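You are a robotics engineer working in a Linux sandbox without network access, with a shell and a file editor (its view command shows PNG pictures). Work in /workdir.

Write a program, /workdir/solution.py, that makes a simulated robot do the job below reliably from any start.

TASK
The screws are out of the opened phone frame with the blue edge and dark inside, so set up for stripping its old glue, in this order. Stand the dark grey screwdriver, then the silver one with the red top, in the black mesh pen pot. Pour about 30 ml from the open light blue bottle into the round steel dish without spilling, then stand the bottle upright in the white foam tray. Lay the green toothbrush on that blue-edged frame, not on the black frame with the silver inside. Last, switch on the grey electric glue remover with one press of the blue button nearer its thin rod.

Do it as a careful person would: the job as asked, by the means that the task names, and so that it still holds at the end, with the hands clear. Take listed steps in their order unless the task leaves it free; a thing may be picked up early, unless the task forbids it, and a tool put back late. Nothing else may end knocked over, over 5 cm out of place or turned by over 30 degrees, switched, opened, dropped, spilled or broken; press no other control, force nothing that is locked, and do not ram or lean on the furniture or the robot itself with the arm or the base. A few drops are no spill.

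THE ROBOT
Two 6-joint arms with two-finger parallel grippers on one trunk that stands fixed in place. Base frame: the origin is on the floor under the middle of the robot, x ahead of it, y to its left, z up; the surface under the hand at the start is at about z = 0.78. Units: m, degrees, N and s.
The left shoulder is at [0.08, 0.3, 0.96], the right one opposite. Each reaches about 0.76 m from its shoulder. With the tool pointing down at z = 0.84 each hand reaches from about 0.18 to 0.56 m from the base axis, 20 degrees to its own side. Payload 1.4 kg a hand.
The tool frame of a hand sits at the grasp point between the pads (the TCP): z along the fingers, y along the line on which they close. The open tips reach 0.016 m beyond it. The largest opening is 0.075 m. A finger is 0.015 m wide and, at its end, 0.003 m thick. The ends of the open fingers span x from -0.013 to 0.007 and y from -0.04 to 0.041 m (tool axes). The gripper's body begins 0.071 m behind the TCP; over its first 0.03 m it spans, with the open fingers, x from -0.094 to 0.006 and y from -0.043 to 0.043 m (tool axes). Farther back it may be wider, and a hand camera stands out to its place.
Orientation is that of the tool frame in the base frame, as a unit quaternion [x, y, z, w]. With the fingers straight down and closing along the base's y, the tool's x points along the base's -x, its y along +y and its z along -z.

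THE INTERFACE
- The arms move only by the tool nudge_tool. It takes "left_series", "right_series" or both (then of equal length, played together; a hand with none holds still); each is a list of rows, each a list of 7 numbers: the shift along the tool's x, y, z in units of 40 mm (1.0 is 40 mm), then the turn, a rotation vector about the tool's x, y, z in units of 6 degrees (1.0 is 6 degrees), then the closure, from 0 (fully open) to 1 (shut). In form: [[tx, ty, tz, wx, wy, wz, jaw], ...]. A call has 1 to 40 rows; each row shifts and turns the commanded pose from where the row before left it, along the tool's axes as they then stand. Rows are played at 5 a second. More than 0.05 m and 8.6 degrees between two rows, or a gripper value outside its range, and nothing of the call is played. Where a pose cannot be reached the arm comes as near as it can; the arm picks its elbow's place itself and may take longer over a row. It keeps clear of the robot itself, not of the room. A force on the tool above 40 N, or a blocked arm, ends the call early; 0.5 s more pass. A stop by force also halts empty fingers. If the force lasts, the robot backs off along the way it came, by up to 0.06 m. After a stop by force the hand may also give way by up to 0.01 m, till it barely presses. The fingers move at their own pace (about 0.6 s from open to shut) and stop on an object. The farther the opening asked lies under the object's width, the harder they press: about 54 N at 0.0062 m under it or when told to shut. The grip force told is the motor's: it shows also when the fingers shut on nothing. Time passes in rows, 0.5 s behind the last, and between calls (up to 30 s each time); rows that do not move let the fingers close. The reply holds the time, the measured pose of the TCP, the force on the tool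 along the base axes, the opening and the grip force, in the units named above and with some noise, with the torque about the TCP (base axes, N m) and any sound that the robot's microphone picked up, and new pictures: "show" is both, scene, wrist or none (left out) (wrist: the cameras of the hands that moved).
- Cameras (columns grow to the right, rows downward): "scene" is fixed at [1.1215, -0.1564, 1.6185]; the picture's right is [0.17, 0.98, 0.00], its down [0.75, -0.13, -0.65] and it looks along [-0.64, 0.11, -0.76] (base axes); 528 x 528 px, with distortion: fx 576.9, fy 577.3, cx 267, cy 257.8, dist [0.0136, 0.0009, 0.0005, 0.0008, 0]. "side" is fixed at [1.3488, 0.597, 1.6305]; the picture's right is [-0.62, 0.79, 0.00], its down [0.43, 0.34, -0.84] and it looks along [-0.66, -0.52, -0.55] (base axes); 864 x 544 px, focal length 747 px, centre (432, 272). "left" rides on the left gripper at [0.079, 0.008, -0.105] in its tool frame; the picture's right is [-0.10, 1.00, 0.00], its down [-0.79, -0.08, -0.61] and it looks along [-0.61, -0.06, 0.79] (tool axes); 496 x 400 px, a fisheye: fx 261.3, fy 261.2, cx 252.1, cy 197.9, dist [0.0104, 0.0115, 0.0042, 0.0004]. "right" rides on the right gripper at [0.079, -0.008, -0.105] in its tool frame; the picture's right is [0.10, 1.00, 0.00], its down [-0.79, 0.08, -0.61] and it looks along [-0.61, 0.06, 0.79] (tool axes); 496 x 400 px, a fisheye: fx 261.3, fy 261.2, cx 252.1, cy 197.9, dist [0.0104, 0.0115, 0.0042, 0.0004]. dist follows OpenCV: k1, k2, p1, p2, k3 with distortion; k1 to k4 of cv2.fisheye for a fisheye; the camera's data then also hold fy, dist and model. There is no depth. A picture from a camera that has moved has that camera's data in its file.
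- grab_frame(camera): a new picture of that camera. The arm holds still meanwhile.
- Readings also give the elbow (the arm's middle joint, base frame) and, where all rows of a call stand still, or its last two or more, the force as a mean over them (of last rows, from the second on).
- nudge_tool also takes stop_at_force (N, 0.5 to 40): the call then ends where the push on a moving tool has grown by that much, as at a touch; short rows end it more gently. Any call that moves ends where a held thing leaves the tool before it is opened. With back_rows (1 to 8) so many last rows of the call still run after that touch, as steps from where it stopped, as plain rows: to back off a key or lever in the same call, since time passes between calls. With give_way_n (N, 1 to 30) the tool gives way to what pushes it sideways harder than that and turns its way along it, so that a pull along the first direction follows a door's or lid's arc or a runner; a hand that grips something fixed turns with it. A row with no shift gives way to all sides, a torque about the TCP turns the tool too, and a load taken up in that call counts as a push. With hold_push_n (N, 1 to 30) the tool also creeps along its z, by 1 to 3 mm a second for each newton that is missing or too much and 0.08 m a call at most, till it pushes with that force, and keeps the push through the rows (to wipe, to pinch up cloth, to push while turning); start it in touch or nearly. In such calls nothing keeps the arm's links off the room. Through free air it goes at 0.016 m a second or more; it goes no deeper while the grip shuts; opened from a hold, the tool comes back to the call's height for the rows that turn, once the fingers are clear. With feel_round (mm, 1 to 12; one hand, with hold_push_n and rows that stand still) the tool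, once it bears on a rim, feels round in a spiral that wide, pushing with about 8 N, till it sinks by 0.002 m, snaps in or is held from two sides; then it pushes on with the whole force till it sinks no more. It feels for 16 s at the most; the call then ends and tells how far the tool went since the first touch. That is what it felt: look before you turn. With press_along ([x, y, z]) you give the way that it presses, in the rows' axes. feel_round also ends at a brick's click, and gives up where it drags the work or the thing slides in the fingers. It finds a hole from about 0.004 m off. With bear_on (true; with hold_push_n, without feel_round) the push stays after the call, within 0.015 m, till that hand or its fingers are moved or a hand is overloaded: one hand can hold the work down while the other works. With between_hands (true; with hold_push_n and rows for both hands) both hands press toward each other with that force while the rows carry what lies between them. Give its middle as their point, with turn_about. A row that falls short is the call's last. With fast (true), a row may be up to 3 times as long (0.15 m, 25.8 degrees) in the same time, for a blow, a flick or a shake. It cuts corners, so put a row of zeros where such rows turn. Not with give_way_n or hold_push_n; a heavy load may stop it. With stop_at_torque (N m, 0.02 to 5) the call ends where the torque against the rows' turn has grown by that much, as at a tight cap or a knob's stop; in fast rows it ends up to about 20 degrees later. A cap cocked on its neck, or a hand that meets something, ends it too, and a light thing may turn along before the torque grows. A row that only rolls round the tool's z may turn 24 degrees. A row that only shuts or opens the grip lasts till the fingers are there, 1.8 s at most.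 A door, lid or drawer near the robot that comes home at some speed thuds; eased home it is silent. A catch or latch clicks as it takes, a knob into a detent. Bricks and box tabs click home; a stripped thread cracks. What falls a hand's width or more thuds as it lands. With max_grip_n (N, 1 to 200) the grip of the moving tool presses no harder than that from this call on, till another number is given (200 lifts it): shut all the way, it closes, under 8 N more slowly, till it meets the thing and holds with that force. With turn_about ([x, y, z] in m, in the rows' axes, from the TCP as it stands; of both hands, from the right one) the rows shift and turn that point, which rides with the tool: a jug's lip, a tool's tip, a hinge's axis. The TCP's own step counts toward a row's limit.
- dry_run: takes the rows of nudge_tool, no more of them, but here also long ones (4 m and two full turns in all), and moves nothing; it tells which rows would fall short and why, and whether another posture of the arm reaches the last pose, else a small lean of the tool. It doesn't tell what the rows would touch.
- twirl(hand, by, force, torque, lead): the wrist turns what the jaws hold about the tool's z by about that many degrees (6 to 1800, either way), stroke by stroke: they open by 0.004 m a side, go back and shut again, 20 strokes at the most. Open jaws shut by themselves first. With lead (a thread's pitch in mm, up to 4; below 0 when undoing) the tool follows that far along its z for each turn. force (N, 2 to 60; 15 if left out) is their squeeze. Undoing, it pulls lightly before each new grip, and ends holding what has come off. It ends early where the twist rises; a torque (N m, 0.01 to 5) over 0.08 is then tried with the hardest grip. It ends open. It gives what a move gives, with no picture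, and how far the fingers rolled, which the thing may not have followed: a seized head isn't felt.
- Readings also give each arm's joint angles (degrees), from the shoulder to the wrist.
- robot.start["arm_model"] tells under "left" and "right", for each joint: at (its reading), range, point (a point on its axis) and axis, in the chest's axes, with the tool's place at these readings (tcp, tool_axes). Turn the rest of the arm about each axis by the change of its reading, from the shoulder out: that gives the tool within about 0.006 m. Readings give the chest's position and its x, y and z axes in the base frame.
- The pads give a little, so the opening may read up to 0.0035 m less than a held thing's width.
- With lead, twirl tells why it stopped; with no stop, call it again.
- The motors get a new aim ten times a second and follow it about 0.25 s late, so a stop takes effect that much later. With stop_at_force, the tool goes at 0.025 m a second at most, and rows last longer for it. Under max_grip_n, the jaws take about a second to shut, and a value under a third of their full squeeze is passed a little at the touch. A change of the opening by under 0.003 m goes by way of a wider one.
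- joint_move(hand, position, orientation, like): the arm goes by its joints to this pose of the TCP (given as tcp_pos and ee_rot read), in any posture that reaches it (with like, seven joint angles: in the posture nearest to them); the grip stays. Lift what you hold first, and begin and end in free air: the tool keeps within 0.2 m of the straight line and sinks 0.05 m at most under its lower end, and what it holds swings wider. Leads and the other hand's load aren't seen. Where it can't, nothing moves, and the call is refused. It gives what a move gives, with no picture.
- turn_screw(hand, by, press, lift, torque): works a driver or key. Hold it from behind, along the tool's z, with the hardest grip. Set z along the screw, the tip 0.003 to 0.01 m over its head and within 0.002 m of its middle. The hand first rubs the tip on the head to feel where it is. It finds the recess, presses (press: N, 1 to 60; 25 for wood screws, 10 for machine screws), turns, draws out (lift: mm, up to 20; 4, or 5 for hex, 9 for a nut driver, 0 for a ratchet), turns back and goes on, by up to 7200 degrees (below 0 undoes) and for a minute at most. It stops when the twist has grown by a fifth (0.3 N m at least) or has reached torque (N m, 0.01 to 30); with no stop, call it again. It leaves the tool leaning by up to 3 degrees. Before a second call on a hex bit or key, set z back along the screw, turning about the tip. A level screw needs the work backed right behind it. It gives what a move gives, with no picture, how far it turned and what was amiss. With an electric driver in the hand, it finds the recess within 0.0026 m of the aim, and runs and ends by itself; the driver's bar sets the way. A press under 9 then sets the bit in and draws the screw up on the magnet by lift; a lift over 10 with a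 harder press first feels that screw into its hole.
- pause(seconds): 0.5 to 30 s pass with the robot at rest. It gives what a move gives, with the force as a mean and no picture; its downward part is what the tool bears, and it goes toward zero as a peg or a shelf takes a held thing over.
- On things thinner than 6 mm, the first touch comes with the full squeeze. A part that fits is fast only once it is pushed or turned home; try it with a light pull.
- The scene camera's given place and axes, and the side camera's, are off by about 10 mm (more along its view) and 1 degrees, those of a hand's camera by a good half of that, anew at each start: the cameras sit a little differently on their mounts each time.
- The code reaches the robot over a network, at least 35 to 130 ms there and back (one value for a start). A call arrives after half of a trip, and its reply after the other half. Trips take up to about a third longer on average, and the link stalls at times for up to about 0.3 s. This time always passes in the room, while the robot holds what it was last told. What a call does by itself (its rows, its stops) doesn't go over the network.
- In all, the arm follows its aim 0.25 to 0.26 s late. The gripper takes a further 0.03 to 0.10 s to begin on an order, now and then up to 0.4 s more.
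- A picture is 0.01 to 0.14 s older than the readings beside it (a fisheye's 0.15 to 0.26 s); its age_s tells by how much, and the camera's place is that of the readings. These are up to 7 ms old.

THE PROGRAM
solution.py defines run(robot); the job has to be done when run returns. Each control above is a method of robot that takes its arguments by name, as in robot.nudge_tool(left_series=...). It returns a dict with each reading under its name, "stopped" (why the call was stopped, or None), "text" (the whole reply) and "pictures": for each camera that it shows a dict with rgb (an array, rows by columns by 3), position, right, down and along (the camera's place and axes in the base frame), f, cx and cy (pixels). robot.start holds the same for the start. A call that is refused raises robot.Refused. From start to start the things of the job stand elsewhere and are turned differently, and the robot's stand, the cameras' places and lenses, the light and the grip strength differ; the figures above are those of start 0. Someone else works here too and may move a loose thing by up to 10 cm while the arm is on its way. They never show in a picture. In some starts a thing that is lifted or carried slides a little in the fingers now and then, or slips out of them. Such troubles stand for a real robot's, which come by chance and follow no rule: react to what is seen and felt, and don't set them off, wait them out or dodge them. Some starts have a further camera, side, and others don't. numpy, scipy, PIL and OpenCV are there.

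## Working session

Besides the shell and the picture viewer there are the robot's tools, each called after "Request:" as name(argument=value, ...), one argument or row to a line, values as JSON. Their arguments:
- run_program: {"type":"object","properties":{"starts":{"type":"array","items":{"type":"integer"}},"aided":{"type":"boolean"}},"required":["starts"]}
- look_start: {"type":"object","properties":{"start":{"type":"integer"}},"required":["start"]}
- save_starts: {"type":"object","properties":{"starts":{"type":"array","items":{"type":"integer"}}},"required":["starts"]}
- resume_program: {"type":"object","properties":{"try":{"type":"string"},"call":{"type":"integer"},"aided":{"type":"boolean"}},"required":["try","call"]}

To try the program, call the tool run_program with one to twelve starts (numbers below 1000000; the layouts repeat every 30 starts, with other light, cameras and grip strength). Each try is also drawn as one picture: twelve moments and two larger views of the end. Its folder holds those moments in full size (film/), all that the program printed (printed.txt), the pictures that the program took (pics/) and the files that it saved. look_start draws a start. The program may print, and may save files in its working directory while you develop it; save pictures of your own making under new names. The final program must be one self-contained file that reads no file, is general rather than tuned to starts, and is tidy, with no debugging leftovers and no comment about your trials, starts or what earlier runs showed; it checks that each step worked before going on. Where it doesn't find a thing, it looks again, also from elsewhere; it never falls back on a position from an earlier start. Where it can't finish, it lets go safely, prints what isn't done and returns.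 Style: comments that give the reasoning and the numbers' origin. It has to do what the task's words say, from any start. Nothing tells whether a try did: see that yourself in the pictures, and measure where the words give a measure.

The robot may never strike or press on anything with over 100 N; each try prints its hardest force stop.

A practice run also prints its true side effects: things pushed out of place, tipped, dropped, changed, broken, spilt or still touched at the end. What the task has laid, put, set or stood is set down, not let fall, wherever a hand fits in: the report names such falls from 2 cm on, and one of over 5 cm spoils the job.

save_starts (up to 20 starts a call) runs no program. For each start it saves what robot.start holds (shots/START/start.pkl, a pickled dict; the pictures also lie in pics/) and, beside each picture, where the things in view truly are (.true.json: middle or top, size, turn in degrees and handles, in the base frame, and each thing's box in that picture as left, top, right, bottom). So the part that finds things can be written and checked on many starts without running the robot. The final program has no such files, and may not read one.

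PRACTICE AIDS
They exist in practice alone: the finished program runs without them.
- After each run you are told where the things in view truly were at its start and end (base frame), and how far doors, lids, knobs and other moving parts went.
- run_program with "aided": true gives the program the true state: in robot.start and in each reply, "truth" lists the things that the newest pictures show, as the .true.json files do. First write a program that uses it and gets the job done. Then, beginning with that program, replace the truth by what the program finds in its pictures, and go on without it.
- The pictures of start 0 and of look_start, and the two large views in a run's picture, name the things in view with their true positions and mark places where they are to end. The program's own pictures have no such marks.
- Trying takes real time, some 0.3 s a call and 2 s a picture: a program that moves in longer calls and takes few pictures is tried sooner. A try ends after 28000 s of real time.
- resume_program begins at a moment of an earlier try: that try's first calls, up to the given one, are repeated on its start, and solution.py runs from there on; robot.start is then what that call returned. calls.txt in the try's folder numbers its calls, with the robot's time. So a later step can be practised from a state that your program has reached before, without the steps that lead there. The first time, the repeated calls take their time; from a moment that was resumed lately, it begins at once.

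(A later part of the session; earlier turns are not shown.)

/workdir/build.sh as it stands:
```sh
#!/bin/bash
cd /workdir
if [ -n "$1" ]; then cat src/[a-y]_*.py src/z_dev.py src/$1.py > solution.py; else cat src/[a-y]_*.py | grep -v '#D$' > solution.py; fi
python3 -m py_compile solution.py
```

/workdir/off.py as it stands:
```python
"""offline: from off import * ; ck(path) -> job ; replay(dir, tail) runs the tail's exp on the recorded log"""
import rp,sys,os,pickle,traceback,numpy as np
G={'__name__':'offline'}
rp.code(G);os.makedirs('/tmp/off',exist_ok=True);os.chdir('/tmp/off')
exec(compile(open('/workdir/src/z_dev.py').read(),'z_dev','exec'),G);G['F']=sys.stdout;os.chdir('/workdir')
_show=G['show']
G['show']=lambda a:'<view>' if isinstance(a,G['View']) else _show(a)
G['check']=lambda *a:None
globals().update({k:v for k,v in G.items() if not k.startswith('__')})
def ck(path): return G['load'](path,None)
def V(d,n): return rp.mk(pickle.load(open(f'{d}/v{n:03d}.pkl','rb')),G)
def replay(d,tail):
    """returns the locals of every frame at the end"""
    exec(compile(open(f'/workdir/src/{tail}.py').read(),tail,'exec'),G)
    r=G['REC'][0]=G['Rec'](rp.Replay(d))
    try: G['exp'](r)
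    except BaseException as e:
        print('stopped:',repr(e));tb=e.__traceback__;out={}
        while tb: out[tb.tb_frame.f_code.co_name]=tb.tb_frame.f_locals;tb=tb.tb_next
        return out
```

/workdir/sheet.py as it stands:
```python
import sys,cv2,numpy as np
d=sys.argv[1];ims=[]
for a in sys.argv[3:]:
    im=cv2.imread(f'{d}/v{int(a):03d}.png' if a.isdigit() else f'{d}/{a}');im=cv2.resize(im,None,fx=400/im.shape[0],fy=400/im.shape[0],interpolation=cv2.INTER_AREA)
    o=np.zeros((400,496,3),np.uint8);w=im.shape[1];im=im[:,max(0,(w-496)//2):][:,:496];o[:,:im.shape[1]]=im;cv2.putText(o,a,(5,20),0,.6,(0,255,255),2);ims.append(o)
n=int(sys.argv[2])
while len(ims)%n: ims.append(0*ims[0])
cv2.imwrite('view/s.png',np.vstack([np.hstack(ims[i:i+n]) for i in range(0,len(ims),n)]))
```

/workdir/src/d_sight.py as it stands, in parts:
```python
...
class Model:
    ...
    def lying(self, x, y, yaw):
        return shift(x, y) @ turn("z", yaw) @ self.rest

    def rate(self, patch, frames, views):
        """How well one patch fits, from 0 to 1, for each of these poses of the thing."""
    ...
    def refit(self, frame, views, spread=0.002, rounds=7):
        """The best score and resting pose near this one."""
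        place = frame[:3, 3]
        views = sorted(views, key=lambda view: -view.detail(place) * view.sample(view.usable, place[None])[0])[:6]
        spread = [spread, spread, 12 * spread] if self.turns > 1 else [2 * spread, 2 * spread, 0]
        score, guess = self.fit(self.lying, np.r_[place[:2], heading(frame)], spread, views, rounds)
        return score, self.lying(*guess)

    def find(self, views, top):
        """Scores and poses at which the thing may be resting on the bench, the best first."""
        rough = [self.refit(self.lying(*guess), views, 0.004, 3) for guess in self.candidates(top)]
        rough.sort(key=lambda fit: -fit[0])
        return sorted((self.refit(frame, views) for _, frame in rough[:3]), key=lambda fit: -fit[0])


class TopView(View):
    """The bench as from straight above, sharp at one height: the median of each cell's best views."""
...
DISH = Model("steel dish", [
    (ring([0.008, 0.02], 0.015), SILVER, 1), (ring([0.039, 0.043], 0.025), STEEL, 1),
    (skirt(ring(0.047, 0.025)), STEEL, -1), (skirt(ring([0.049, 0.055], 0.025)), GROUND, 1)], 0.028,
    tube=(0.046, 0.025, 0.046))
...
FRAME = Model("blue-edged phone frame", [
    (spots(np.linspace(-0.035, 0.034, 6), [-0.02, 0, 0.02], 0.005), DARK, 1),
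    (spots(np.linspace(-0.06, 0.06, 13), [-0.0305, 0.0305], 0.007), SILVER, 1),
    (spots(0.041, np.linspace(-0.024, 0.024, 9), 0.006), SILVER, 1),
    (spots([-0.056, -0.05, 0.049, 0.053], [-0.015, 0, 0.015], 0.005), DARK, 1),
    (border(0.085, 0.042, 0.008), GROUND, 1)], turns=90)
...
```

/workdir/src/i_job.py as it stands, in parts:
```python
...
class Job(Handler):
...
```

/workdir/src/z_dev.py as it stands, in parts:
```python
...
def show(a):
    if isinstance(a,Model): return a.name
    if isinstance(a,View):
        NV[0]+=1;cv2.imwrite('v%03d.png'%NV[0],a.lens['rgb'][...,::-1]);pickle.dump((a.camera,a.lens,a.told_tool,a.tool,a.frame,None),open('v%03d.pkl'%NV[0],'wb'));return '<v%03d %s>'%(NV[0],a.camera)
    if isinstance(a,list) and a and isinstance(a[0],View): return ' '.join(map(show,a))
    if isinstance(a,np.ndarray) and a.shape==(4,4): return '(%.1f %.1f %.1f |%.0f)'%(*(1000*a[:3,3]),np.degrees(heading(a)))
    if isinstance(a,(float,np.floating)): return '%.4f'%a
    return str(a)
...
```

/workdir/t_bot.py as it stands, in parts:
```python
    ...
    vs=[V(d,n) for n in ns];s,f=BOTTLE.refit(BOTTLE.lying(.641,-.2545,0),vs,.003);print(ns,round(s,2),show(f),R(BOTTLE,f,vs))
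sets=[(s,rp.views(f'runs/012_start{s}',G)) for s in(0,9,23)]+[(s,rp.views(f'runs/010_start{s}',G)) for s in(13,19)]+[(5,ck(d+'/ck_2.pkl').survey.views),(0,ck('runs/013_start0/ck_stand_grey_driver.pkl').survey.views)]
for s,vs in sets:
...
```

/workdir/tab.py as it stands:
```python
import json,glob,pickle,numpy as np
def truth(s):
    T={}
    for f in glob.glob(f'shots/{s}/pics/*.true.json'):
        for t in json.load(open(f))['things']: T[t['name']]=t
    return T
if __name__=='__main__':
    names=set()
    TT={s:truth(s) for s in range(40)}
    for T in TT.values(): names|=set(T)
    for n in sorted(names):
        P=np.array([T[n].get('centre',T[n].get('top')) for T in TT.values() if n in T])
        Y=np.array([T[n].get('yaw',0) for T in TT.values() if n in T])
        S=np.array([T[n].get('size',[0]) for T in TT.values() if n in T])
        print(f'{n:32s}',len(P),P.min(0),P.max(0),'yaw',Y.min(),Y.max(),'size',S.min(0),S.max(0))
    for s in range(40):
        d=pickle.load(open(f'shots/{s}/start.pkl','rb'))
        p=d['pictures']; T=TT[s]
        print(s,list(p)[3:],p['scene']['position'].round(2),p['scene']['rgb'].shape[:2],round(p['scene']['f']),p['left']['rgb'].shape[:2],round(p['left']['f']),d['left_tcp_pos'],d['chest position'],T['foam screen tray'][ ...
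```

```bash
cd /workdir && ./build.sh z_full
```

```text
(no output)
```

Request:
run_program(
  starts=[1,2,5,15],
  aided=true,
)

```text
start 1: the program ran to its end; ended at 392 s after 175 calls; force stops 0; side effects: none; picture: runs/023_start1/film.png
truly, at the start (base frame, m): grey precision screwdriver middle [0.395, 0.214, 0.787], turned 125.0 degrees; pen pot middle [0.48, 0.07, 0.829], turned -90.0 degrees; silver precision screwdriver middle [0.486, 0.312, 0.786], turned -148.0 degrees; alcohol bottle middle [0.626, -0.231, 0.841], turned -179.0 degrees; steel screw dish middle [0.611, -0.138, 0.792], turned 6.0 degrees; foam screen tray top [0.72, -0.27, 0.784], turned -90.0 degrees; cleaning toothbrush middle [0.528, 0.218, 0.786], turned -56.0 degrees; blue phone frame middle [0.448, -0.08, 0.786], turned -123.0 degrees; glue remover power button middle [0.454, -0.171, 0.807], slid to -0.0 (shut 0.0, open 0.002); black phone frame middle [0.433, -0.344, 0.784], turned -90.0 degrees; glue remover speed button middle [0.413, -0.173, 0.807], slid to -0.0 (shut 0.0, open 0.002); contact cleaner can middle [0.446, -0.447, 0.896], turned 154.0 degrees; electric glue remover middle [0.421, -0.173, 0.794], turned 3.0 degrees; peeled screen film middle [0.511, -0.263, 0.78], its own corners [[0.436, -0.217, 0.78], [0.428, -0.283, 0.78], [0.588, -0.315, 0.78], [0.591, -0.243, 0.781]], 100% lying open; grey screwdriver swivel top middle [0.429, 0.165, 0.789], turned to -0.0 degrees (shut 0.0, open 360.0); screen glue tube middle [0.517, 0.366, 0.79], turned -138.0 degrees
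truly, at the end (base frame, m): grey precision screwdriver middle [0.488, 0.076, 0.832], turned -168.0 degrees; pen pot middle [0.48, 0.07, 0.829], turned -90.0 degrees; silver precision screwdriver middle [0.474, 0.074, 0.837], turned -112.0 degrees; alcohol bottle middle [0.626, -0.231, 0.841], turned -179.0 degrees; steel screw dish middle [0.611, -0.138, 0.792], turned 6.0 degrees; foam screen tray top [0.72, -0.27, 0.784], turned -90.0 degrees; cleaning toothbrush middle [0.528, 0.218, 0.786], turned -56.0 degrees; blue phone frame middle [0.448, -0.08, 0.786], turned -123.0 degrees; contact cleaner spray button middle [0.446, -0.447, 1.021], slid to -0.0 (shut 0.0, open 0.002); contact cleaner can middle [0.446, -0.447, 0.896], turned 154.0 degrees; glue remover speed button middle [0.413, -0.173, 0.807], slid to -0.0 (shut 0.0, open 0.002); silver screwdriver swivel top middle [0.489, 0.11, 0.893], turned to -2.4 degrees (shut 0.0, open 360.0); black phone frame middle [0.433, -0.344, 0.784], turned -90.0 degrees; electric glue remover middle [0.421, -0.173, 0.794], turned 3.0 degrees; grey screwdriver swivel top middle [0.513, 0.081, 0.886], turned to -0.5 degrees (shut 0.0, open 360.0); phone middle [0.445, 0.46, 0.784], turned -82.0 degrees
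truly, parts that move: glue remover power button slides from 0 (shut) to 2 (open) mm: -0 at the start, -0 to -0 on the way, -0 at the end; glue remover speed button slides from 0 (shut) to 2 (open) mm: -0 at the start, -0 to -0 on the way, -0 at the end; grey screwdriver swivel top turns from 0 (shut) to 360 (open) degrees: -0 at the start, -0.7 to 0.1 on the way, -0.5 at the end; glue remover rod turns from 0 (shut) to 360 (open) degrees: 0 at the start, 0 to 0 on the way, 0 at the end; contact cleaner spray button slides from 0 (shut) to 2 (open) mm: -0 at the start, -0 to -0 on the way, -0 at the end; screen heater dial turns from 0 (shut) to 180 (open) degrees: 0 at the start, 0 to 0 on the way, 0 at the end; silver screwdriver swivel top turns from 0 (shut) to 360 (open) degrees: -0 at the start, -2.6 to -0 on the way, -2.4 at the end; tweezers spring leg turns from 0 (shut) to 3 (open) degrees: -0 at the start, -0 to -0 on the way, -0 at the end
Done: get to know the bench
Done: find the things
Done: stand the dark grey screwdriver in the pen pot
Done: stand the silver screwdriver in the pen pot
Could not pour 30 ml into the steel dish: no hand can take the light blue bottle to its place.
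Could not pour 30 ml into the steel dish: no hand can take the light blue bottle to its place.
Could not pour 30 ml into the steel dish: no hand can take the light blue bottle to its place.
Could not pour 30 ml into the steel dish: no hand can take the light blue bottle to its place.
Could not pour 30 ml into the steel dish: no hand can take the light blue bottle to its place.
Not done: pour 30 ml into the steel dish
Not done: stand the bottle in the foam tray
Not done: lay the toothbrush on the blue-edged frame
Not done: switch on the glue remover

start 2: the program ran to its end; ended at 597 s after 304 calls; force stops 0; side effects: none; picture: runs/023_start2/film.png
truly, at the start (base frame, m): grey precision screwdriver middle [0.395, 0.214, 0.787], turned 125.0 degrees; pen pot middle [0.47, 0.071, 0.829], turned -109.0 degrees; silver precision screwdriver middle [0.486, 0.312, 0.786], turned -148.0 degrees; alcohol bottle middle [0.64, -0.262, 0.841], turned -87.0 degrees; steel screw dish middle [0.64, -0.12, 0.792], turned -90.0 degrees; foam screen tray top [0.72, -0.27, 0.784], turned -90.0 degrees; cleaning toothbrush middle [0.528, 0.218, 0.786], turned -56.0 degrees; blue phone frame middle [0.448, -0.08, 0.786], turned -123.0 degrees; glue remover power button middle [0.454, -0.171, 0.807], slid to -0.0 (shut 0.0, open 0.002); black phone frame middle [0.433, -0.344, 0.784], turned -90.0 degrees; glue remover speed button middle [0.413, -0.173, 0.807], slid to -0.0 (shut 0.0, open 0.002); contact cleaner can middle [0.446, -0.447, 0.896], turned 154.0 degrees; electric glue remover middle [0.421, -0.173, 0.794], turned 3.0 degrees; peeled screen film middle [0.511, -0.263, 0.78], its own corners [[0.436, -0.217, 0.78], [0.428, -0.283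, 0.78], [0.588, -0.315, 0.78], [0.591, -0.243, 0.781]], 100% lying open; screen glue tube middle [0.517, 0.366, 0.79], turned -138.0 degrees; grey screwdriver swivel top middle [0.429, 0.165, 0.789], turned to -0.0 degrees (shut 0.0, open 360.0)
truly, at the end (base frame, m): grey precision screwdriver middle [0.474, 0.077, 0.829], turned 117.0 degrees; pen pot middle [0.472, 0.07, 0.829], turned -110.0 degrees; silver precision screwdriver middle [0.464, 0.063, 0.837], turned 119.0 degrees; alcohol bottle middle [0.715, -0.293, 0.845], turned -77.0 degrees; steel screw dish middle [0.64, -0.12, 0.792], turned -90.0 degrees; foam screen tray top [0.72, -0.27, 0.784], turned -90.0 degrees; cleaning toothbrush middle [0.448, -0.078, 0.795], turned -28.0 degrees; blue phone frame middle [0.448, -0.08, 0.786], turned -123.0 degrees; glue remover power button middle [0.454, -0.171, 0.807], slid to -0.0 (shut 0.0, open 0.002); contact cleaner spray button middle [0.446, -0.447, 1.021], slid to -0.0 (shut 0.0, open 0.002); contact cleaner can middle [0.446, -0.447, 0.896], turned 154.0 degrees; glue remover speed button middle [0.413, -0.173, 0.807], slid to -0.0 (shut 0.0, open 0.002); electric glue remover middle [0.421, -0.172, 0.794], turned 3.0 degrees; black phone frame middle [0.433, -0.344, 0.784], turned -90.0 degrees; peeled screen film middle [0.511, -0.263, 0.78], its own corners [[0.436, -0.217, 0.78], [0.428, -0.283, 0.78], [0.588, -0.315, 0.78], [0.591, -0.243, 0.781]], 100% lying open; phone middle [0.445, 0.46, 0.784], turned -82.0 degrees
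truly, parts that move: glue remover power button slides from 0 (shut) to 2 (open) mm: -0 at the start, -0 to 1.5 on the way, -0 at the end; glue remover speed button slides from 0 (shut) to 2 (open) mm: -0 at the start, -0 to -0 on the way, -0 at the end; grey screwdriver swivel top turns from 0 (shut) to 360 (open) degrees: -0 at the start, -0 to 9.9 on the way, 9.9 at the end; glue remover rod turns from 0 (shut) to 360 (open) degrees: 0 at the start, 0 to 24548.6 on the way, 24548.6 at the end; contact cleaner spray button slides from 0 (shut) to 2 (open) mm: -0 at the start, -0 to -0 on the way, -0 at the end; screen heater dial turns from 0 (shut) to 180 (open) degrees: 0 at the start, 0 to 0 on the way, 0 at the end; tweezers spring leg turns from 0 (shut) to 3 (open) degrees: -0 at the start, -0 to -0 on the way, -0 at the end; silver screwdriver swivel top turns from 0 (shut) to 360 (open) degrees: -0 at the start, -2 to 0.7 on the way, 0.7 at the end
Done: get to know the bench
Done: find the things
Done: stand the dark grey screwdriver in the pen pot
Done: stand the silver screwdriver in the pen pot
The dish holds about 29 ml.
Done: pour 30 ml into the steel dish
Done: stand the bottle in the foam tray
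Done: lay the toothbrush on the blue-edged frame
Done: switch on the glue remover

start 5: the program ran to its end; ended at 572 s after 303 calls; force stops 0; side effects: none; picture: runs/023_start5/film.png
truly, at the start (base frame, m): grey precision screwdriver middle [0.395, 0.214, 0.787], turned 125.0 degrees; pen pot middle [0.401, 0.098, 0.829], turned 5.0 degrees; silver precision screwdriver middle [0.486, 0.312, 0.786], turned -148.0 degrees; alcohol bottle middle [0.637, -0.267, 0.841], turned 0.0 degrees; steel screw dish middle [0.61, -0.131, 0.792], turned 82.0 degrees; foam screen tray top [0.72, -0.27, 0.784], turned -90.0 degrees; cleaning toothbrush middle [0.528, 0.218, 0.786], turned -56.0 degrees; blue phone frame middle [0.448, -0.08, 0.786], turned -123.0 degrees; glue remover power button middle [0.454, -0.171, 0.807], slid to -0.0 (shut 0.0, open 0.002); black phone frame middle [0.433, -0.344, 0.784], turned -90.0 degrees; glue remover speed button middle [0.413, -0.173, 0.807], slid to -0.0 (shut 0.0, open 0.002); contact cleaner can middle [0.446, -0.447, 0.896], turned 154.0 degrees; electric glue remover middle [0.421, -0.173, 0.794], turned 3.0 degrees; peeled screen film middle [0.511, -0.263, 0.78], its own corners [[0.436, -0.217, 0.78], [0.428, -0.283, 0.78], [0.588, -0.315, 0.78], [0.591, -0.243, 0.781]], 100% lying open; screen glue tube middle [0.517, 0.366, 0.79], turned -138.0 degrees; grey screwdriver swivel top middle [0.429, 0.165, 0.789], turned to -0.0 degrees (shut 0.0, open 360.0)
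truly, at the end (base frame, m): grey precision screwdriver middle [0.398, 0.102, 0.829], turned 120.0 degrees; pen pot middle [0.402, 0.097, 0.829], turned 5.0 degrees; silver precision screwdriver middle [0.42, 0.101, 0.84], turned 109.0 degrees; alcohol bottle middle [0.723, -0.299, 0.845], turned -45.0 degrees; steel screw dish middle [0.61, -0.131, 0.792], turned 82.0 degrees; foam screen tray top [0.72, -0.27, 0.784], turned -90.0 degrees; cleaning toothbrush middle [0.451, -0.08, 0.795], turned -27.0 degrees; blue phone frame middle [0.448, -0.08, 0.786], turned -123.0 degrees; glue remover power button middle [0.454, -0.171, 0.807], slid to -0.0 (shut 0.0, open 0.002); contact cleaner spray button middle [0.446, -0.447, 1.021], slid to -0.0 (shut 0.0, open 0.002); contact cleaner can middle [0.446, -0.447, 0.896], turned 154.0 degrees; silver screwdriver swivel top middle [0.431, 0.068, 0.899], turned to -1.7 degrees (shut 0.0, open 360.0); grey screwdriver swivel top middle [0.414, 0.074, 0.879], turned to 0.3 degrees (shut 0.0, open 360.0); glue remover speed button middle [0.413, -0.173, 0.807], slid to -0.0 (shut 0.0, open 0.002); black phone frame middle [0.433, -0.344, 0.784], turned -90.0 degrees; electric glue remover middle [0.421, -0.172, 0.794], turned 3.0 degrees
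truly, parts that move: glue remover power button slides from 0 (shut) to 2 (open) mm: -0 at the start, -0 to 1 on the way, -0 at the end; glue remover speed button slides from 0 (shut) to 2 (open) mm: -0 at the start, -0 to -0 on the way, -0 at the end; grey screwdriver swivel top turns from 0 (shut) to 360 (open) degrees: -0 at the start, -0 to 4.9 on the way, 0.3 at the end; glue remover rod turns from 0 (shut) to 360 (open) degrees: 0 at the start, 0 to 22538.3 on the way, 22538.3 at the end; contact cleaner spray button slides from 0 (shut) to 2 (open) mm: -0 at the start, -0 to -0 on the way, -0 at the end; screen heater dial turns from 0 (shut) to 180 (open) degrees: 0 at the start, 0 to 0 on the way, 0 at the end; silver screwdriver swivel top turns from 0 (shut) to 360 (open) degrees: -0 at the start, -2.4 to -0 on the way, -1.7 at the end; tweezers spring leg turns from 0 (shut) to 3 (open) degrees: -0 at the start, -0 to -0 on the way, -0 at the end
Done: get to know the bench
Done: find the things
Done: stand the dark grey screwdriver in the pen pot
Done: stand the silver screwdriver in the pen pot
The dish holds about 29 ml.
Done: pour 30 ml into the steel dish
Done: stand the bottle in the foam tray
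Done: lay the toothbrush on the blue-edged frame
Done: switch on the glue remover

start 15: the program ran to its end; ended at 958 s after 499 calls; force stops 0; side effects: spilled 40 ml or g; tool pot was pushed out of place; alcohol is still touched; something was spilt; picture: runs/023_start15/film.png
truly, at the start (base frame, m): grey precision screwdriver middle [0.395, -0.163, 0.787], turned 80.0 degrees; pen pot middle [0.296, -0.272, 0.829], turned -20.0 degrees; silver precision screwdriver middle [0.528, -0.158, 0.786], turned 167.0 degrees; alcohol bottle middle [0.252, -0.626, 0.841], turned -44.0 degrees; steel screw dish middle [0.332, -0.573, 0.792], turned -135.0 degrees; foam screen tray top [0.283, -0.735, 0.784], turned -135.0 degrees; cleaning toothbrush middle [0.492, -0.255, 0.786], turned -101.0 degrees; blue phone frame middle [0.224, -0.406, 0.786], turned -169.0 degrees; work mat middle [0.225, -0.424, 0.781], turned -135.0 degrees; grey screwdriver swivel top middle [0.385, -0.222, 0.789], turned to -0.0 degrees (shut 0.0, open 360.0); electric glue remover middle [0.139, -0.449, 0.793], turned -42.0 degrees; glue remover rod middle [0.216, -0.517, 0.794], turned to 0.0 degrees (shut 0.0, open 360.0); tweezers spring leg middle [0.353, -0.489, 0.785], turned to -0.0 degrees (shut 0.0, open 3.0); steel tweezers middle [0.356, -0.488, 0.781], turned -164.0 degrees; orange rubber band middle [0.44, -0.409, 0.782]; orange rubber band middle [0.43, -0.437, 0.781]
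truly, at the end (base frame, m): grey precision screwdriver middle [0.389, -0.311, 0.832], turned 127.0 degrees; pen pot middle [0.385, -0.301, 0.829], turned 3.0 degrees; silver precision screwdriver middle [0.393, -0.297, 0.838], turned 132.0 degrees; alcohol bottle middle [0.517, -0.067, 0.842], turned 67.0 degrees; steel screw dish middle [0.332, -0.573, 0.792], turned -135.0 degrees; foam screen tray top [0.283, -0.735, 0.784], turned -135.0 degrees; cleaning toothbrush middle [0.492, -0.255, 0.786], turned -101.0 degrees; blue phone frame middle [0.223, -0.406, 0.786], turned -168.0 degrees; phone middle [0.605, -0.025, 0.784], turned -127.0 degrees; screen glue tube middle [0.59, -0.139, 0.79], turned 176.0 degrees; screen heater dial middle [0.687, -0.073, 0.81], turned to 0.0 degrees (shut 0.0, open 180.0); dirty cleaning rag middle [0.588, -0.243, 0.782], its own corners [[0.658, -0.19, 0.78], [0.503, -0.227, 0.78], [0.51, -0.26, 0.783], [0.662, -0.221, 0.781]], 71% lying open; pink rubber band middle [0.586, -0.274, 0.785]; charging board middle [0.555, -0.294, 0.782], turned -135.0 degrees; SIM card middle [0.521, -0.305, 0.781], turned -135.0 degrees; phone back cover middle [0.578, -0.3, 0.781], turned -110.0 degrees
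truly, parts that move: grey screwdriver swivel top turns from 0 (shut) to 360 (open) degrees: -0 at the start, -0 to 6.9 on the way, 6.9 at the end; glue remover rod turns from 0 (shut) to 360 (open) degrees: 0 at the start, 0 to 0 on the way, 0 at the end; tweezers spring leg turns from 0 (shut) to 3 (open) degrees: -0 at the start, -0 to -0 on the way, -0 at the end; screen heater dial turns from 0 (shut) to 180 (open) degrees: 0 at the start, 0 to 0 on the way, 0 at the end; silver screwdriver swivel top turns from 0 (shut) to 360 (open) degrees: -0 at the start, -1.7 to -0 on the way, -1.7 at the end; screen heater switch turns from -9 (shut) to 9 (open) degrees: -9 at the start, -9 to -9 on the way, -9 at the end; glue remover power button slides from 0 (shut) to 2 (open) mm: -0 at the start, -0 to -0 on the way, -0 at the end; glue remover speed button slides from 0 (shut) to 2 (open) mm: -0 at the start, -0 to -0 on the way, -0 at the end
Done: get to know the bench
Done: find the things
Could not stand the dark grey screwdriver in the pen pot: the right arm did not finish its move (held back).
Could not stand the dark grey screwdriver in the pen pot: the right arm did not finish its move (held back).
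Done: stand the dark grey screwdriver in the pen pot
Done: stand the silver screwdriver in the pen pot
Could not pour 30 ml into the steel dish: the bottle gives no more than 27 ml.
Could not pour 30 ml into the steel dish: the right arm did not finish its move (held back).
Could not pour 30 ml into the steel dish: the right arm did not finish its move (held back).
Could not pour 30 ml into the steel dish: the right arm did not finish its move (held back).
Could not pour 30 ml into the steel dish: the right arm did not finish its move (held back).
The hands could not be cleared: the right arm did not finish its move (held back).
Not done: pour 30 ml into the steel dish
Not done: stand the bottle in the foam tray
Not done: lay the toothbrush on the blue-edged frame
Not done: switch on the glue remover
```

```bash
cd /workdir; ls -d runs/023*; for d in runs/023*; do tail -1 $d/out.txt | cut -c1-100; done
```

```text
runs/023_start1
runs/023_start15
runs/023_start2
runs/023_start5
 175   82  736 SETBACK no hand can take the light blue bottle to its place
 495   99 3047 hold light blue bottle 0.0347 <v149 right> (59.3 -0.0 35.4 |73)
 301   98 1560 display 147.4708
 300   97 1400 display 140.8289
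```

```bash
cd /workdir && for s in 2 5; do echo "=== $s"; sed -n '/checkpoint 4/,$p' runs/023_start$s/out.txt | grep -v "^ *[0-9]* *[0-9]* *[0-9]* \(hold\|way\|plan\|press\)" | cut -c1-150; done
```

```text
=== 2
== checkpoint 4 call 116
 120   72  530 locate steel dish 0.8951 (634.9 -145.3 780.0 |0) <v031 right> <v032 right>
 124   73  552 locate white foam tray 0.9407 (708.3 -300.9 780.0 |88) <v033 right> <v034 right>
 128   73  567 locate light blue bottle 0.8440 (631.8 -291.3 780.0 |0) <v035 right> <v036 right>
 131   83  597 hover light blue bottle 0.9376 (629.5 -285.8 780.0 |0) 0.0059 <v037 right>
 138   83  606 down light blue bottle 0.0012 (632.0 -288.5 853.8 |133)
 139   83  609 shut light blue bottle 0.0353
   [held] 140 err [ 2. -1. -1.] tilt 2 2.4 w 0.0353
   [held] 141 err [ 2. -2. -1.] tilt 2 2.3 w 0.0353
   [held] 142 err [-1. -0. -3.] tilt 47 46.8 w 0.0353
   [held] 144 err [-1. -1. -3.] tilt 47 47.5 w 0.0353
 144   83  631 there? steel dish 0.8691 0.0015 <v040 right>
 144   83  631 gauge None 0.0000 1.0000 (634.9 -145.3 780.0 |0)
   [held] 146 err [-1.  1. -1.] tilt 51 50.1 w 0.0353
   [held] 147 err [-1.  1. -1.] tilt 51 50.1 w 0.0353
 149   85  654 there? steel dish 0.9443 0.0043 <v042 right> <v043 scene> <v044 side>
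   [held] 150 err [ 3.  1. -1.] tilt 70 69.0 w 0.0353
   [held] 156 err [ 3.  1. -1.] tilt 80 79.9 w 0.0353
 156   85  694 tipped 80.0000 80.7915 79.8995 [ 0.003 -0.01   0.091] <v045 right>
   [held] 157 err [-1.  2.  0.] tilt 50 49.5 w 0.0353
   [held] 158 err [ 3.  1. -4.] tilt 46 45.9 w 0.0353
   [held] 160 err [ 3.  1. -4.] tilt 47 47.5 w 0.0353
 160   85  731 there? steel dish 0.8702 0.0035 <v047 right>
 160   85  731 gauge 79.8995 1.0514 0.9998 (634.9 -145.3 780.0 |0)
   [held] 161 err [-1.  2. -1.] tilt 51 49.6 w 0.0353
   [held] 163 err [-1.  2. -1.] tilt 51 50.0 w 0.0353
 165   86  761 there? steel dish 0.9437 0.0044 <v049 right> <v050 scene> <v051 side>
   [held] 166 err [ 2.  1. -1.] tilt 70 69.0 w 0.0353
   [held] 172 err [3. 1. 0.] tilt 86 85.9 w 0.0353
 172   86  931 tipped 85.6892 86.7673 85.8642 [ 0.003 -0.01   0.084] <v052 right>
   [held] 173 err [-1.  2. -0.] tilt 51 49.9 w 0.0353
   [held] 174 err [ 3.  0. -4.] tilt 46 46.0 w 0.0353
   [held] 179 err [ 1.  0. -3.] tilt 48 47.5 w 0.0353
 179   86 1003 there? steel dish 0.8705 0.0012 <v054 right>
 179   87 1003 gauge 85.8642 11.2274 0.9796 (634.9 -145.3 780.0 |0)
   [held] 182 err [-1.  1. -1.] tilt 51 49.9 w 0.0353
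 184   88 1030 there? steel dish 0.9401 0.0047 <v056 right> <v057 scene> <v058 side>
   [held] 186 err [ 4.  2. -1.] tilt 86 85.7 w 0.0353
   [held] 191 err [ 3.  1. -1.] tilt 90 89.4 w 0.0353
 191   88 1105 tipped 89.6188 90.3207 89.3846 [ 0.004 -0.009  0.08 ] <v059 right>
   [held] 192 err [-1.  2. -0.] tilt 51 49.9 w 0.0353
   [held] 193 err [ 0. -1. -3.] tilt 47 46.7 w 0.0353
   [held] 196 err [ 0. -0. -3.] tilt 48 47.4 w 0.0353
 196   88 1146 there? steel dish 0.8709 0.0016 <v061 right>
 196   88 1146 gauge 89.3851 27.1344 0.9910 (634.9 -145.3 780.0 |0)
   [held] 199 err [-1.  1. -1.] tilt 51 50.1 w 0.0353
 201   89 1176 there? steel dish 0.9388 0.0048 <v063 right> <v064 scene> <v065 side>
   [held] 202 err [ 3.  1. -2.] tilt 70 69.0 w 0.0353
   [held] 208 err [ 4.  1. -0.] tilt 91 90.4 w 0.0353
 208   90 1233 tipped 90.1015 91.0248 90.3638 [ 0.002 -0.01   0.095] <v066 right>
   [held] 209 err [-1.  2.  0.] tilt 51 49.7 w 0.0353
   [held] 210 err [-0.  0. -3.] tilt 47 46.7 w 0.0353
   [held] 212 err [-0. -1. -3.] tilt 48 47.4 w 0.0353
 212   90 1277 there? steel dish 0.8726 0.0014 <v068 right>
 212   90 1277 gauge 90.3638 29.4917 0.9893 (634.9 -145.3 780.0 |0)
== checkpoint 5 call 212
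   [held] 215 err [ 1.  0. -2.] tilt 1 0.1 w 0.0353
 217   91 1300 there? white foam tray 0.9738 0.0018 <v070 right> <v071 scene> <v072 side>
   [held] 221 err [ 0.  1. -3.] tilt 0 0.2 w 0.0353
 221   91 1314 put light blue bottle 0.0012 0.0353 <v073 right>
 223   91 1318 there? white foam tray 0.8850 0.0049 <v074 right> <v075 scene> <v076 side>
 229   92 1341 rests light blue bottle 0.7918 (700.3 -322.3 784.0 |10) 0.9056 (707.3 -302.0 780.0 |88) [-0.021  0.006] <v077 right>
== checkpoint 6 call 229
 233   92 1356 locate blue-edged phone frame 0.9700 (448.3 -99.6 780.0 |-35) <v078 right> <v079 right>
 238   93 1376 locate green toothbrush 0.8330 (541.5 193.4 786.0 |-58) <v080 left> <v081 left>
 241   94 1392 hover green toothbrush 0.9414 (540.2 190.6 786.0 |-58) 0.0032 <v082 left>
 252   95 1414 down green toothbrush 0.0010 (534.7 193.7 797.8 |122)
   [truth] cleaning toothbrush [0.528, 0.218, 0.786] -> [0.524, 0.215, 0.786] -54.0 0 call 253
 253   95 1417 shut green toothbrush 0.0126
   [held] 254 err [ 2. -2. -0.] tilt 1 0.7 w 0.0126
   [held] 255 err [ 2. -2.  0.] tilt 1 0.7 w 0.0126
   [held] 257 err [3. 0. 3.] tilt 1 0.2 w 0.0126
   [held] 258 err [3. 0. 3.] tilt 1 0.3 w 0.0126
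 260   96 1445 there? blue-edged phone frame 0.8576 0.0053 <v085 left> <v086 scene> <v087 side>
   [held] 263 err [2. 1. 2.] tilt 1 0.1 w 0.0126
 263   96 1454 put green toothbrush 0.0012 0.0126 <v088 left>
 265   96 1456 there? blue-edged phone frame 0.9159 0.0054 <v089 left> <v090 scene> <v091 side>
 271   97 1479 rests green toothbrush 0.9602 (448.5 -97.8 797.0 |-31) 0.9564 (448.7 -98.3 780.0 |-35) [-0.  0.] <v092 right>
== checkpoint 7 call 271
 275   97 1491 locate glue remover 0.9577 (451.2 -190.2 780.0 |0) <v093 right> <v094 right>
 275   97 1491 display 97.8896
 278   98 1505 hover glue remover 0.9828 (451.0 -189.1 780.0 |0) 0.0013 <v095 right>
   [call 296] None {'heard': 'click'}
 301   98 1560 locate glue remover 0.9432 (451.6 -189.9 780.0 |0) <v096 right> <v097 right>
 301   98 1560 display 147.4708
=== 5
== checkpoint 4 call 137
 142   73  579 locate steel dish 0.9297 (610.0 -119.0 780.0 |0) <v037 right> <v038 right>
 146   74  591 locate white foam tray 0.9042 (720.9 -259.6 780.0 |-89) <v039 right> <v040 right>
 150   75  606 locate light blue bottle 0.9028 (640.7 -253.6 780.0 |0) <v041 right> <v042 right>
 153   83  633 hover light blue bottle 0.9497 (640.0 -254.6 780.0 |0) 0.0011 <v043 right>
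 159   83  640 down light blue bottle 0.0009 (638.6 -256.1 858.7 |-154)
 160   83  643 shut light blue bottle 0.0359
   [held] 161 err [ 2.  1. -1.] tilt 3 2.3 w 0.0359
   [held] 162 err [ 1.  2. -1.] tilt 3 2.3 w 0.0359
   [held] 165 err [2. 3. 1.] tilt 43 42.4 w 0.0359
 165   84  660 there? steel dish 0.9302 0.0050 <v046 right>
 165   84  660 gauge None 0.0000 1.0000 (610.0 -119.0 780.0 |0)
   [held] 168 err [2. 3. 1.] tilt 51 49.7 w 0.0355
 170   85  685 there? steel dish 0.9638 0.0005 <v048 right> <v049 scene> <v050 side>
   [held] 177 err [4. 3. 2.] tilt 81 79.9 w 0.0355
 177   85  728 tipped 80.0000 80.7607 79.8643 [ 0.003 -0.01   0.092] <v051 right>
   [held] 178 err [-0.  2.  3.] tilt 51 49.9 w 0.0355
   [held] 179 err [3. 3. 1.] tilt 43 42.5 w 0.0355
   [held] 181 err [2. 3. 1.] tilt 43 42.3 w 0.0355
 181   85  762 there? steel dish 0.9308 0.0048 <v053 right>
 181   85  762 gauge 79.8643 2.5430 0.9997 (610.0 -119.0 780.0 |0)
   [held] 184 err [2. 2. 1.] tilt 51 50.0 w 0.0355
 186   86  787 there? steel dish 0.9505 0.0033 <v055 right> <v056 scene> <v057 side>
   [held] 190 err [5. 3. 3.] tilt 86 84.5 w 0.0355
   [held] 195 err [5. 3. 3.] tilt 87 85.6 w 0.0355
 195   87  981 tipped 85.3557 86.6749 85.6368 [ 0.003 -0.009  0.083] <v058 right>
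   [held] 196 err [-0.  3.  2.] tilt 51 49.6 w 0.0355
   [held] 197 err [3. 2. 3.] tilt 43 42.9 w 0.0351
   [held] 199 err [2. 3. 3.] tilt 42 41.9 w 0.0351
 199   87 1016 there? steel dish 0.9348 0.0049 <v060 right>
 199   87 1016 gauge 85.6368 10.3617 0.9732 (610.0 -119.0 780.0 |0)
   [held] 202 err [-1.  1.  4.] tilt 51 49.9 w 0.0351
 204   88 1036 there? steel dish 0.9428 0.0043 <v062 right> <v063 scene> <v064 side>
   [held] 205 err [ 3. -0.  4.] tilt 69 69.0 w 0.0351
   [held] 212 err [ 4. -1.  5.] tilt 90 89.8 w 0.0351
 212   88 1111 tipped 89.5645 90.6429 89.7525 [-0.003  0.01   0.079] <v065 right>
   [held] 213 err [-0.  0.  4.] tilt 50 49.7 w 0.0351
   [held] 214 err [4. 4. 5.] tilt 43 43.1 w 0.0351
   [held] 216 err [4. 5. 5.] tilt 43 42.1 w 0.0351
 216   88 1138 there? steel dish 0.9353 0.0041 <v067 right>
 216   88 1138 gauge 89.7525 29.0185 0.9843 (610.0 -119.0 780.0 |0)
== checkpoint 5 call 216
   [held] 217 err [2. 0. 4.] tilt 3 0.1 w 0.0351
   [held] 220 err [ 2. -0.  4.] tilt 2 0.1 w 0.0351
 222   90 1161 there? white foam tray 0.9478 0.0075 <v069 right> <v070 scene> <v071 side>
   [held] 228 err [0. 0. 3.] tilt 2 0.7 w 0.0351
 228   90 1176 put light blue bottle 0.0045 0.0351 <v072 right>
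 230   90 1179 there? white foam tray 0.8240 0.0043 <v073 right> <v074 scene> <v075 side>
 236   90 1199 rests light blue bottle 0.8508 (720.8 -276.3 784.0 |-53) 0.8814 (718.1 -250.3 780.0 |-88) [0.026 0.002] <v076 right>
== checkpoint 6 call 236
 240   91 1218 locate blue-edged phone frame 0.9683 (447.9 -71.1 780.0 |-32) <v077 right> <v078 right>
 245   91 1238 locate green toothbrush 0.9364 (519.6 228.2 786.0 |-54) <v079 left> <v080 left>
 248   94 1255 hover green toothbrush 0.9345 (519.7 225.6 786.0 |-54) 0.0028 <v081 left>
 255   94 1271 down green toothbrush 0.0022 (515.4 228.0 797.8 |126)
   [truth] cleaning toothbrush [0.528, 0.218, 0.786] -> [0.524, 0.214, 0.786] -54.0 1 call 256
 256   94 1273 shut green toothbrush 0.0125
   [held] 258 err [ 1. -2.  1.] tilt 1 0.8 w 0.0125
   [held] 259 err [1. 1. 4.] tilt 0 0.2 w 0.0125
   [held] 261 err [1. 0. 3.] tilt 1 0.2 w 0.0125
 263   95 1299 there? blue-edged phone frame 0.8566 0.0050 <v084 left> <v085 scene> <v086 side>
   [held] 267 err [1. 0. 3.] tilt 0 0.0 w 0.0125
 267   95 1310 put green toothbrush 0.0008 0.0125 <v087 left>
 269   96 1313 there? blue-edged phone frame 0.8908 0.0049 <v088 left> <v089 scene> <v090 side>
 275   96 1332 rests green toothbrush 0.9408 (450.6 -70.9 797.0 |-27) 0.9460 (448.9 -70.1 780.0 |-32) [0.002 0.   ] <v091 right>
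== checkpoint 7 call 275
 279   96 1344 locate glue remover 0.9266 (456.8 -160.4 780.0 |5) <v092 right> <v093 right>
 279   96 1344 display 80.2646
 282   97 1357 hover glue remover 0.9820 (455.7 -159.3 780.0 |5) 0.0016 <v094 right>
   [call 295] None {'heard': 'click'}
 300   97 1400 locate glue remover 0.9751 (455.8 -161.1 780.0 |4) <v095 right> <v096 right>
 300   97 1400 display 140.8289
```

```bash
cd /workdir && echo "=== 1"; sed -n '/checkpoint 4/,$p' runs/023_start1/out.txt | head -8 | cut -c1-170; echo "=== 15"; cat runs/023_start15/out.txt | grep -v "^ *[0-9]* *[0-9]* *[0-9]* \(hold\|press\|there\)" | grep -v '\[held\]' | cut -c1-170 | head -90
```

```text
=== 1
== checkpoint 4 call 105
 109   71  489 locate steel dish 0.7758 (760.8 191.9 780.0 |0) <v031 left> <v032 left>
 114   72  510 locate white foam tray 0.9330 (708.3 -271.9 780.0 |-90) <v033 right> <v034 right>
 118   72  521 locate light blue bottle 0.8959 (618.3 -231.4 780.0 |0) <v035 right> <v036 right>
 119   72  524 plan light blue bottle left -11.0000 [ 0.914 -0.927  1.086  0.075  2.187  0.378  0.399  0.088 -0.022 -0.899]
 119   73  524 plan light blue bottle right -11.0000 [ 0.677 -2.518  0.998  0.066  1.118 -0.972 -0.243  0.076 -0.013 -0.645]
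 119   73  524 SETBACK no hand can take the light blue bottle to its place
 123   73  544 locate steel dish 0.7541 (767.1 182.5 780.0 |0) <v037 left> <v038 left>
=== 15
   [tie] (8.3 -9.3 0.0 |0) [[1.0, -0.0], [-2.0, 0.0], [-0.0, -0.0], [2.0, -1.0], [-0.0, 0.0]]
== checkpoint 2 call 38
  42   39  297 locate pen pot 0.9240 (307.5 -280.6 780.0 |0) <v001 right> <v002 right>
  47   41  328 locate dark grey screwdriver 0.7525 (406.6 -180.0 786.8 |81) <v003 left> <v004 left>
  48   41  339 plan dark grey screwdriver left -10.1402 [ 0.179  0.747  0.586 -1.702  0.226  2.693  0.028  0.   ]
  48   45  344 plan dark grey screwdriver right 0.3553 [ 0.965  0.207  0.063 -0.804  0.299  3.142  0.027  0.   ]
   [truth] pen pot [0.296, -0.272, 0.829] -> [0.382, -0.291, 0.832] -13.0 4 call 49
   [truth] pen pot [0.382, -0.291, 0.832] -> [0.385, -0.3, 0.829] 2.0 0 call 50
  50   45  362 hover dark grey screwdriver 0.8139 (408.4 -172.3 786.8 |80) 0.0080 <v005 right>
  54   45  370 down dark grey screwdriver 0.0010 (397.1 -241.2 798.2 |-99)
  55   45  372 shut dark grey screwdriver 0.0172
  57   48  382 way dark grey screwdriver right 0.4284 [-0.785  0.301  3.142  0.028  0.   ]
  66   49  441 locate pen pot 0.8393 (394.8 -308.4 780.0 |0) <v011 right> <v012 right>
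  68   50  446 moved? pen pot 0.7275 (395.0 -308.5 780.0 |0)
  72   50  473 locate pen pot 0.9045 (399.2 -310.2 780.0 |0) <v013 right> <v014 right>
  72   52  475 way dark grey screwdriver right 0.4475 [-1.     0.2   -3.142  0.028  0.   ]
  82   52  527 SETBACK the right arm did not finish its move (held back)
  86   53  552 way dark grey screwdriver right 2.3309 [2213.37]
  93   53  577 put dark grey screwdriver 0.0014 0.0170 <v020 right>
 101   54  606 locate pen pot 0.9270 (397.5 -309.6 780.0 |0) <v021 right> <v022 right>
 106   54  628 locate dark grey screwdriver 0.8504 (490.9 -114.0 786.8 |20) <v023 left> <v024 left>
 107   54  634 plan dark grey screwdriver left -11.0000 [ 0.162  0.291  0.425 -0.63   0.326 -0.202  0.008  0.   ]
 107   55  635 plan dark grey screwdriver right 1.1518 [ 0.792  0.577  0.361 -1.091  0.208  3.142  0.012  0.   ]
 109   55  645 hover dark grey screwdriver 0.7239 (493.3 -106.5 786.8 |19) 0.0087 <v025 right>
 116   55  656 down dark grey screwdriver 0.0011 (427.3 -129.5 796.8 |-160)
 117   55  658 shut dark grey screwdriver 0.0170
 119   55  665 way dark grey screwdriver right 1.2229 [-1.075  0.219  3.142  0.015  0.   ]
 130   56  705 SETBACK the right arm did not finish its move (held back)
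 134   57  729 way dark grey screwdriver right 1.7243 [0.]
 141   57  767 put dark grey screwdriver 0.0006 0.0170 <v032 right>
 149   57  819 locate pen pot 0.9141 (396.0 -309.2 780.0 |0) <v033 right> <v034 right>
 153   57  855 locate dark grey screwdriver 0.9291 (496.0 -115.5 786.8 |19) <v035 right> <v036 right>
 154   58  863 plan dark grey screwdriver left -11.0000 [ 0.651  0.067  0.142  0.579  0.304 -0.169  0.008  0.   ]
 154   58  864 plan dark grey screwdriver right 1.1617 [ 0.317  0.614  0.363 -1.06   0.203 -3.142  0.015  0.   ]
 156   58  879 hover dark grey screwdriver 0.7839 (499.3 -112.8 786.8 |19) 0.0043 <v037 right>
 164   58  899 down dark grey screwdriver 0.0013 (435.7 -134.9 797.4 |-161)
 165   58  902 shut dark grey screwdriver 0.0170
 167   59  909 way dark grey screwdriver right 1.2012 [-1.068  0.208  3.142  0.014  0.   ]
 178   59  947 put dark grey screwdriver 0.0023 0.0170 <v043 right>
 185   60  964 in pot dark grey screwdriver 0.6862 [-0.994  0.599  0.029] (397.4 -310.3 780.0 |0) <v047 right>
 187   60  971 in pot dark grey screwdriver 0.8662 [-0.976  0.513  0.02 ] (396.7 -311.2 780.0 |0) <v048 right>
== checkpoint 3 call 187
 191   60  987 locate pen pot 0.8990 (397.9 -309.5 780.0 |0) <v049 right> <v050 right>
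 195   60 1004 locate silver screwdriver 0.9468 (605.9 -180.7 788.5 |166) <v051 right> <v052 right>
 196   61 1011 plan silver screwdriver left -11.0000 [ 0.77   0.022  0.716 -0.596  0.372 -0.307  0.014 -0.002]
 196   64 1014 plan silver screwdriver right 0.3839 [ 0.406  0.236  0.624 -1.118  0.337 -2.957  0.025  0.014]
 198   64 1031 hover silver screwdriver 0.9649 (605.7 -181.1 788.5 |167) 0.0007 <v053 right>
 207   64 1048 down silver screwdriver 0.0033 (576.7 -177.7 794.7 |166)
 208   64 1051 shut silver screwdriver 0.0083
 210   67 1062 way silver screwdriver right 0.3697 [-1.126  0.334 -2.987  0.025  0.014]
 217   68 1099 put silver screwdriver 0.0014 0.0083 <v059 right>
 225   68 1124 in pot silver screwdriver 0.8778 [-0.622  0.489  0.024] (397.1 -309.4 780.0 |0) <v063 right>
== checkpoint 4 call 225
 229   69 1148 locate steel dish 0.7497 (655.2 -459.5 780.0 |0) <v064 right> <v065 right>
 233   70 1168 locate white foam tray 0.8218 (296.9 -746.4 780.0 |-129) <v066 right> <v067 right>
 237   70 1182 locate light blue bottle 0.9306 (264.2 -635.4 780.0 |0) <v068 right> <v069 right>
 238   71 1187 plan light blue bottle left -11.0000 [ 0.451  1.888  0.973  0.056 -2.694 -3.02   0.352  0.073 -0.001 -2.721]
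 238   73 1190 plan light blue bottle right 0.7364 [ 0.867 -2.124  1.067  0.073 -1.945  2.757 -0.245  0.083  0.    -1.977]
 240   74 1207 hover light blue bottle 0.9574 (267.6 -635.0 780.0 |0) 0.0034 <v070 right>
 247   74 1220 down light blue bottle 0.0039 (265.5 -634.0 849.0 |59)
 248   74 1225 shut light blue bottle 0.0354
 254   74 1258 gauge None 0.0000 1.0000 (655.2 -459.5 780.0 |0)
 254   75 1259 way light blue bottle right 1.1138 [-1.994  2.725 -0.321  0.074]
 264   76 1329 locate steel dish 0.7708 (658.9 -456.5 780.0 |0) <v078 right> <v079 right>
 264   77 1330 way light blue bottle right 1.1042 [1.462 1.497 0.295 0.074]
 274   77 1391 tipped 80.0000 80.6626 79.7356 [-0.003 -0.011  0.096] <v081 right>
 280   77 1439 gauge 79.7353 10.3617 0.8537 (658.9 -456.5 780.0 |0)
 280   78 1440 way light blue bottle right 1.0921 [-1.83   2.801 -0.136  0.084]
 294   78 1512 tipped 83.6629 84.7953 84.0671 [0.001 0.01  0.095] <v088 right>
 298   78 1542 gauge 84.0671 14.3182 0.7754 (658.9 -456.5 780.0 |0)
 298   79 1542 way light blue bottle right 1.1041 [1.467 1.476 0.335 0.086]
 311   80 1636 tipped 87.2034 88.1241 87.0262 [-0.002 -0.009  0.095] <v095 right>
 316   80 1693 gauge 87.0262 9.5041 0.8825 (658.9 -456.5 780.0 |0)
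 316   81 1694 way light blue bottle right 1.1009 [-1.967  2.74  -0.303  0.073]
 329   82 1777 tipped 91.1253 91.9814 91.1363 [0.004 0.01  0.084] <v102 right>
 333   82 1809 gauge 91.1360 4.5276 0.9239 (658.9 -456.5 780.0 |0)
 333   83 1810 way light blue bottle right 1.1055 [-2.002  2.734 -0.313  0.08 ]
 347   83 1897 tipped 96.2305 97.4670 96.2722 [0.003 0.009 0.091] <v109 right>
 352   83 1939 gauge 96.2722 5.7449 0.8872 (658.9 -456.5 780.0 |0)
 352   84 1939 way light blue bottle right 1.1070 [1.451 1.47  0.262 0.09 ]
 366   85 2049 tipped 101.1233 102.3424 101.0229 [-0.002 -0.007  0.1  ] <v116 right>
 371   85 2106 gauge 100.9503 1.7842 0.9025 (658.9 -456.5 780.0 |0)
 371   86 2107 way light blue bottle right 1.1023 [1.469 1.472 0.375 0.086]
 385   86 2237 tipped 106.5934 107.7640 106.5617 [-0.    -0.007  0.097] <v123 right>
 393   87 2306 gauge 106.5617 15.6605 0.7267 (658.9 -456.5 780.0 |0)
 393   88 2307 way light blue bottle right 1.1026 [1.465 1.51  0.302 0.073]
 406   89 2414 tipped 109.4296 110.3456 109.3361 [-0.001 -0.006  0.083] <v130 right>
 413   89 2476 gauge 109.3361 6.9799 0.7829 (658.9 -456.5 780.0 |0)
 413   90 2477 way light blue bottle right 1.1006 [-1.896  2.788 -0.182  0.086]
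 427   91 2601 tipped 113.9401 114.9085 114.1411 [0.004 0.007 0.096] <v137 right>
```

```bash
cd /workdir && mkdir -p /tmp/a && for n in 31 32; do cp runs/023_start1/v0$n.png /tmp/a/v0$n.png; done; for n in 64 65; do cp runs/023_start15/v0$n.png /tmp/a/v0$n.png; done; cp runs/023_start2/v031.png /tmp/a/v001.png; cp runs/023_start2/v032.png /tmp/a/v002.png; python3 sheet.py /tmp/a 3 31 32 64 65 1 2; cat > t_dish.py <<'EOF'
from off import *
import tab,glob
R=lambda m,f,vs:[round(float(m.rate(q,f[None],vs)[0]),2) for q in m.patches]
for d,s in [(f'runs/023_start{s}',s) for s in (1,2,5,15)]:
    j=ck(d+'/ck_2.pkl');vs=j.survey.views
    r=DISH.find(vs,TopView(vs,.028,*Job.EXTENT));c=tab.truth(s)['steel screw dish']['centre']
    off=j.places[FRAME][:2,3]-tab.truth(s)['blue phone frame']['centre'][:2]
    a,f=DISH.refit(DISH.lying(*(c[:2]+off),0),vs,.004)
    print(s,c,[(round(float(a),2),show(f)) for a,f in r],R(DISH,r[0][1],vs),'true',round(a,2),show(f),R(DISH,f,vs))
EOF
python3 t_dish.py | sed 's/ 780.0 |0//g'
```

```text
1 [0.611, -0.138, 0.792] [(0.7, '(770.1 181.7)'), (0.7, '(770.4 179.4)'), (0.68, '(442.7 -341.5)')] [1.0, 0.66, 0.63, 0.63] true 0.85 (601.5 -139.6) [0.92, 0.83, 0.87, 0.74]
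2 [0.64, -0.12, 0.792] [(0.88, '(635.9 -147.0)'), (0.7, '(496.3 -473.9)'), (0.7, '(384.6 -366.8)')] [0.94, 0.88, 0.85, 0.77] true 0.87 (636.0 -146.7) [0.94, 0.88, 0.86, 0.77]
5 [0.61, -0.131, 0.792] [(0.88, '(606.4 -117.5)'), (0.74, '(767.7 203.5)'), (0.73, '(767.9 202.5)')] [0.98, 0.88, 0.85, 0.8] true 0.88 (607.9 -118.7) [0.98, 0.88, 0.85, 0.79]
15 [0.332, -0.573, 0.792] [(0.73, '(652.3 -452.1)'), (0.72, '(249.9 -768.1)'), (0.67, '(585.1 -159.1)')] [0.98, 0.68, 0.61, 0.61] true 0.85 (341.2 -580.6) [0.97, 0.9, 0.9, 0.69]
```

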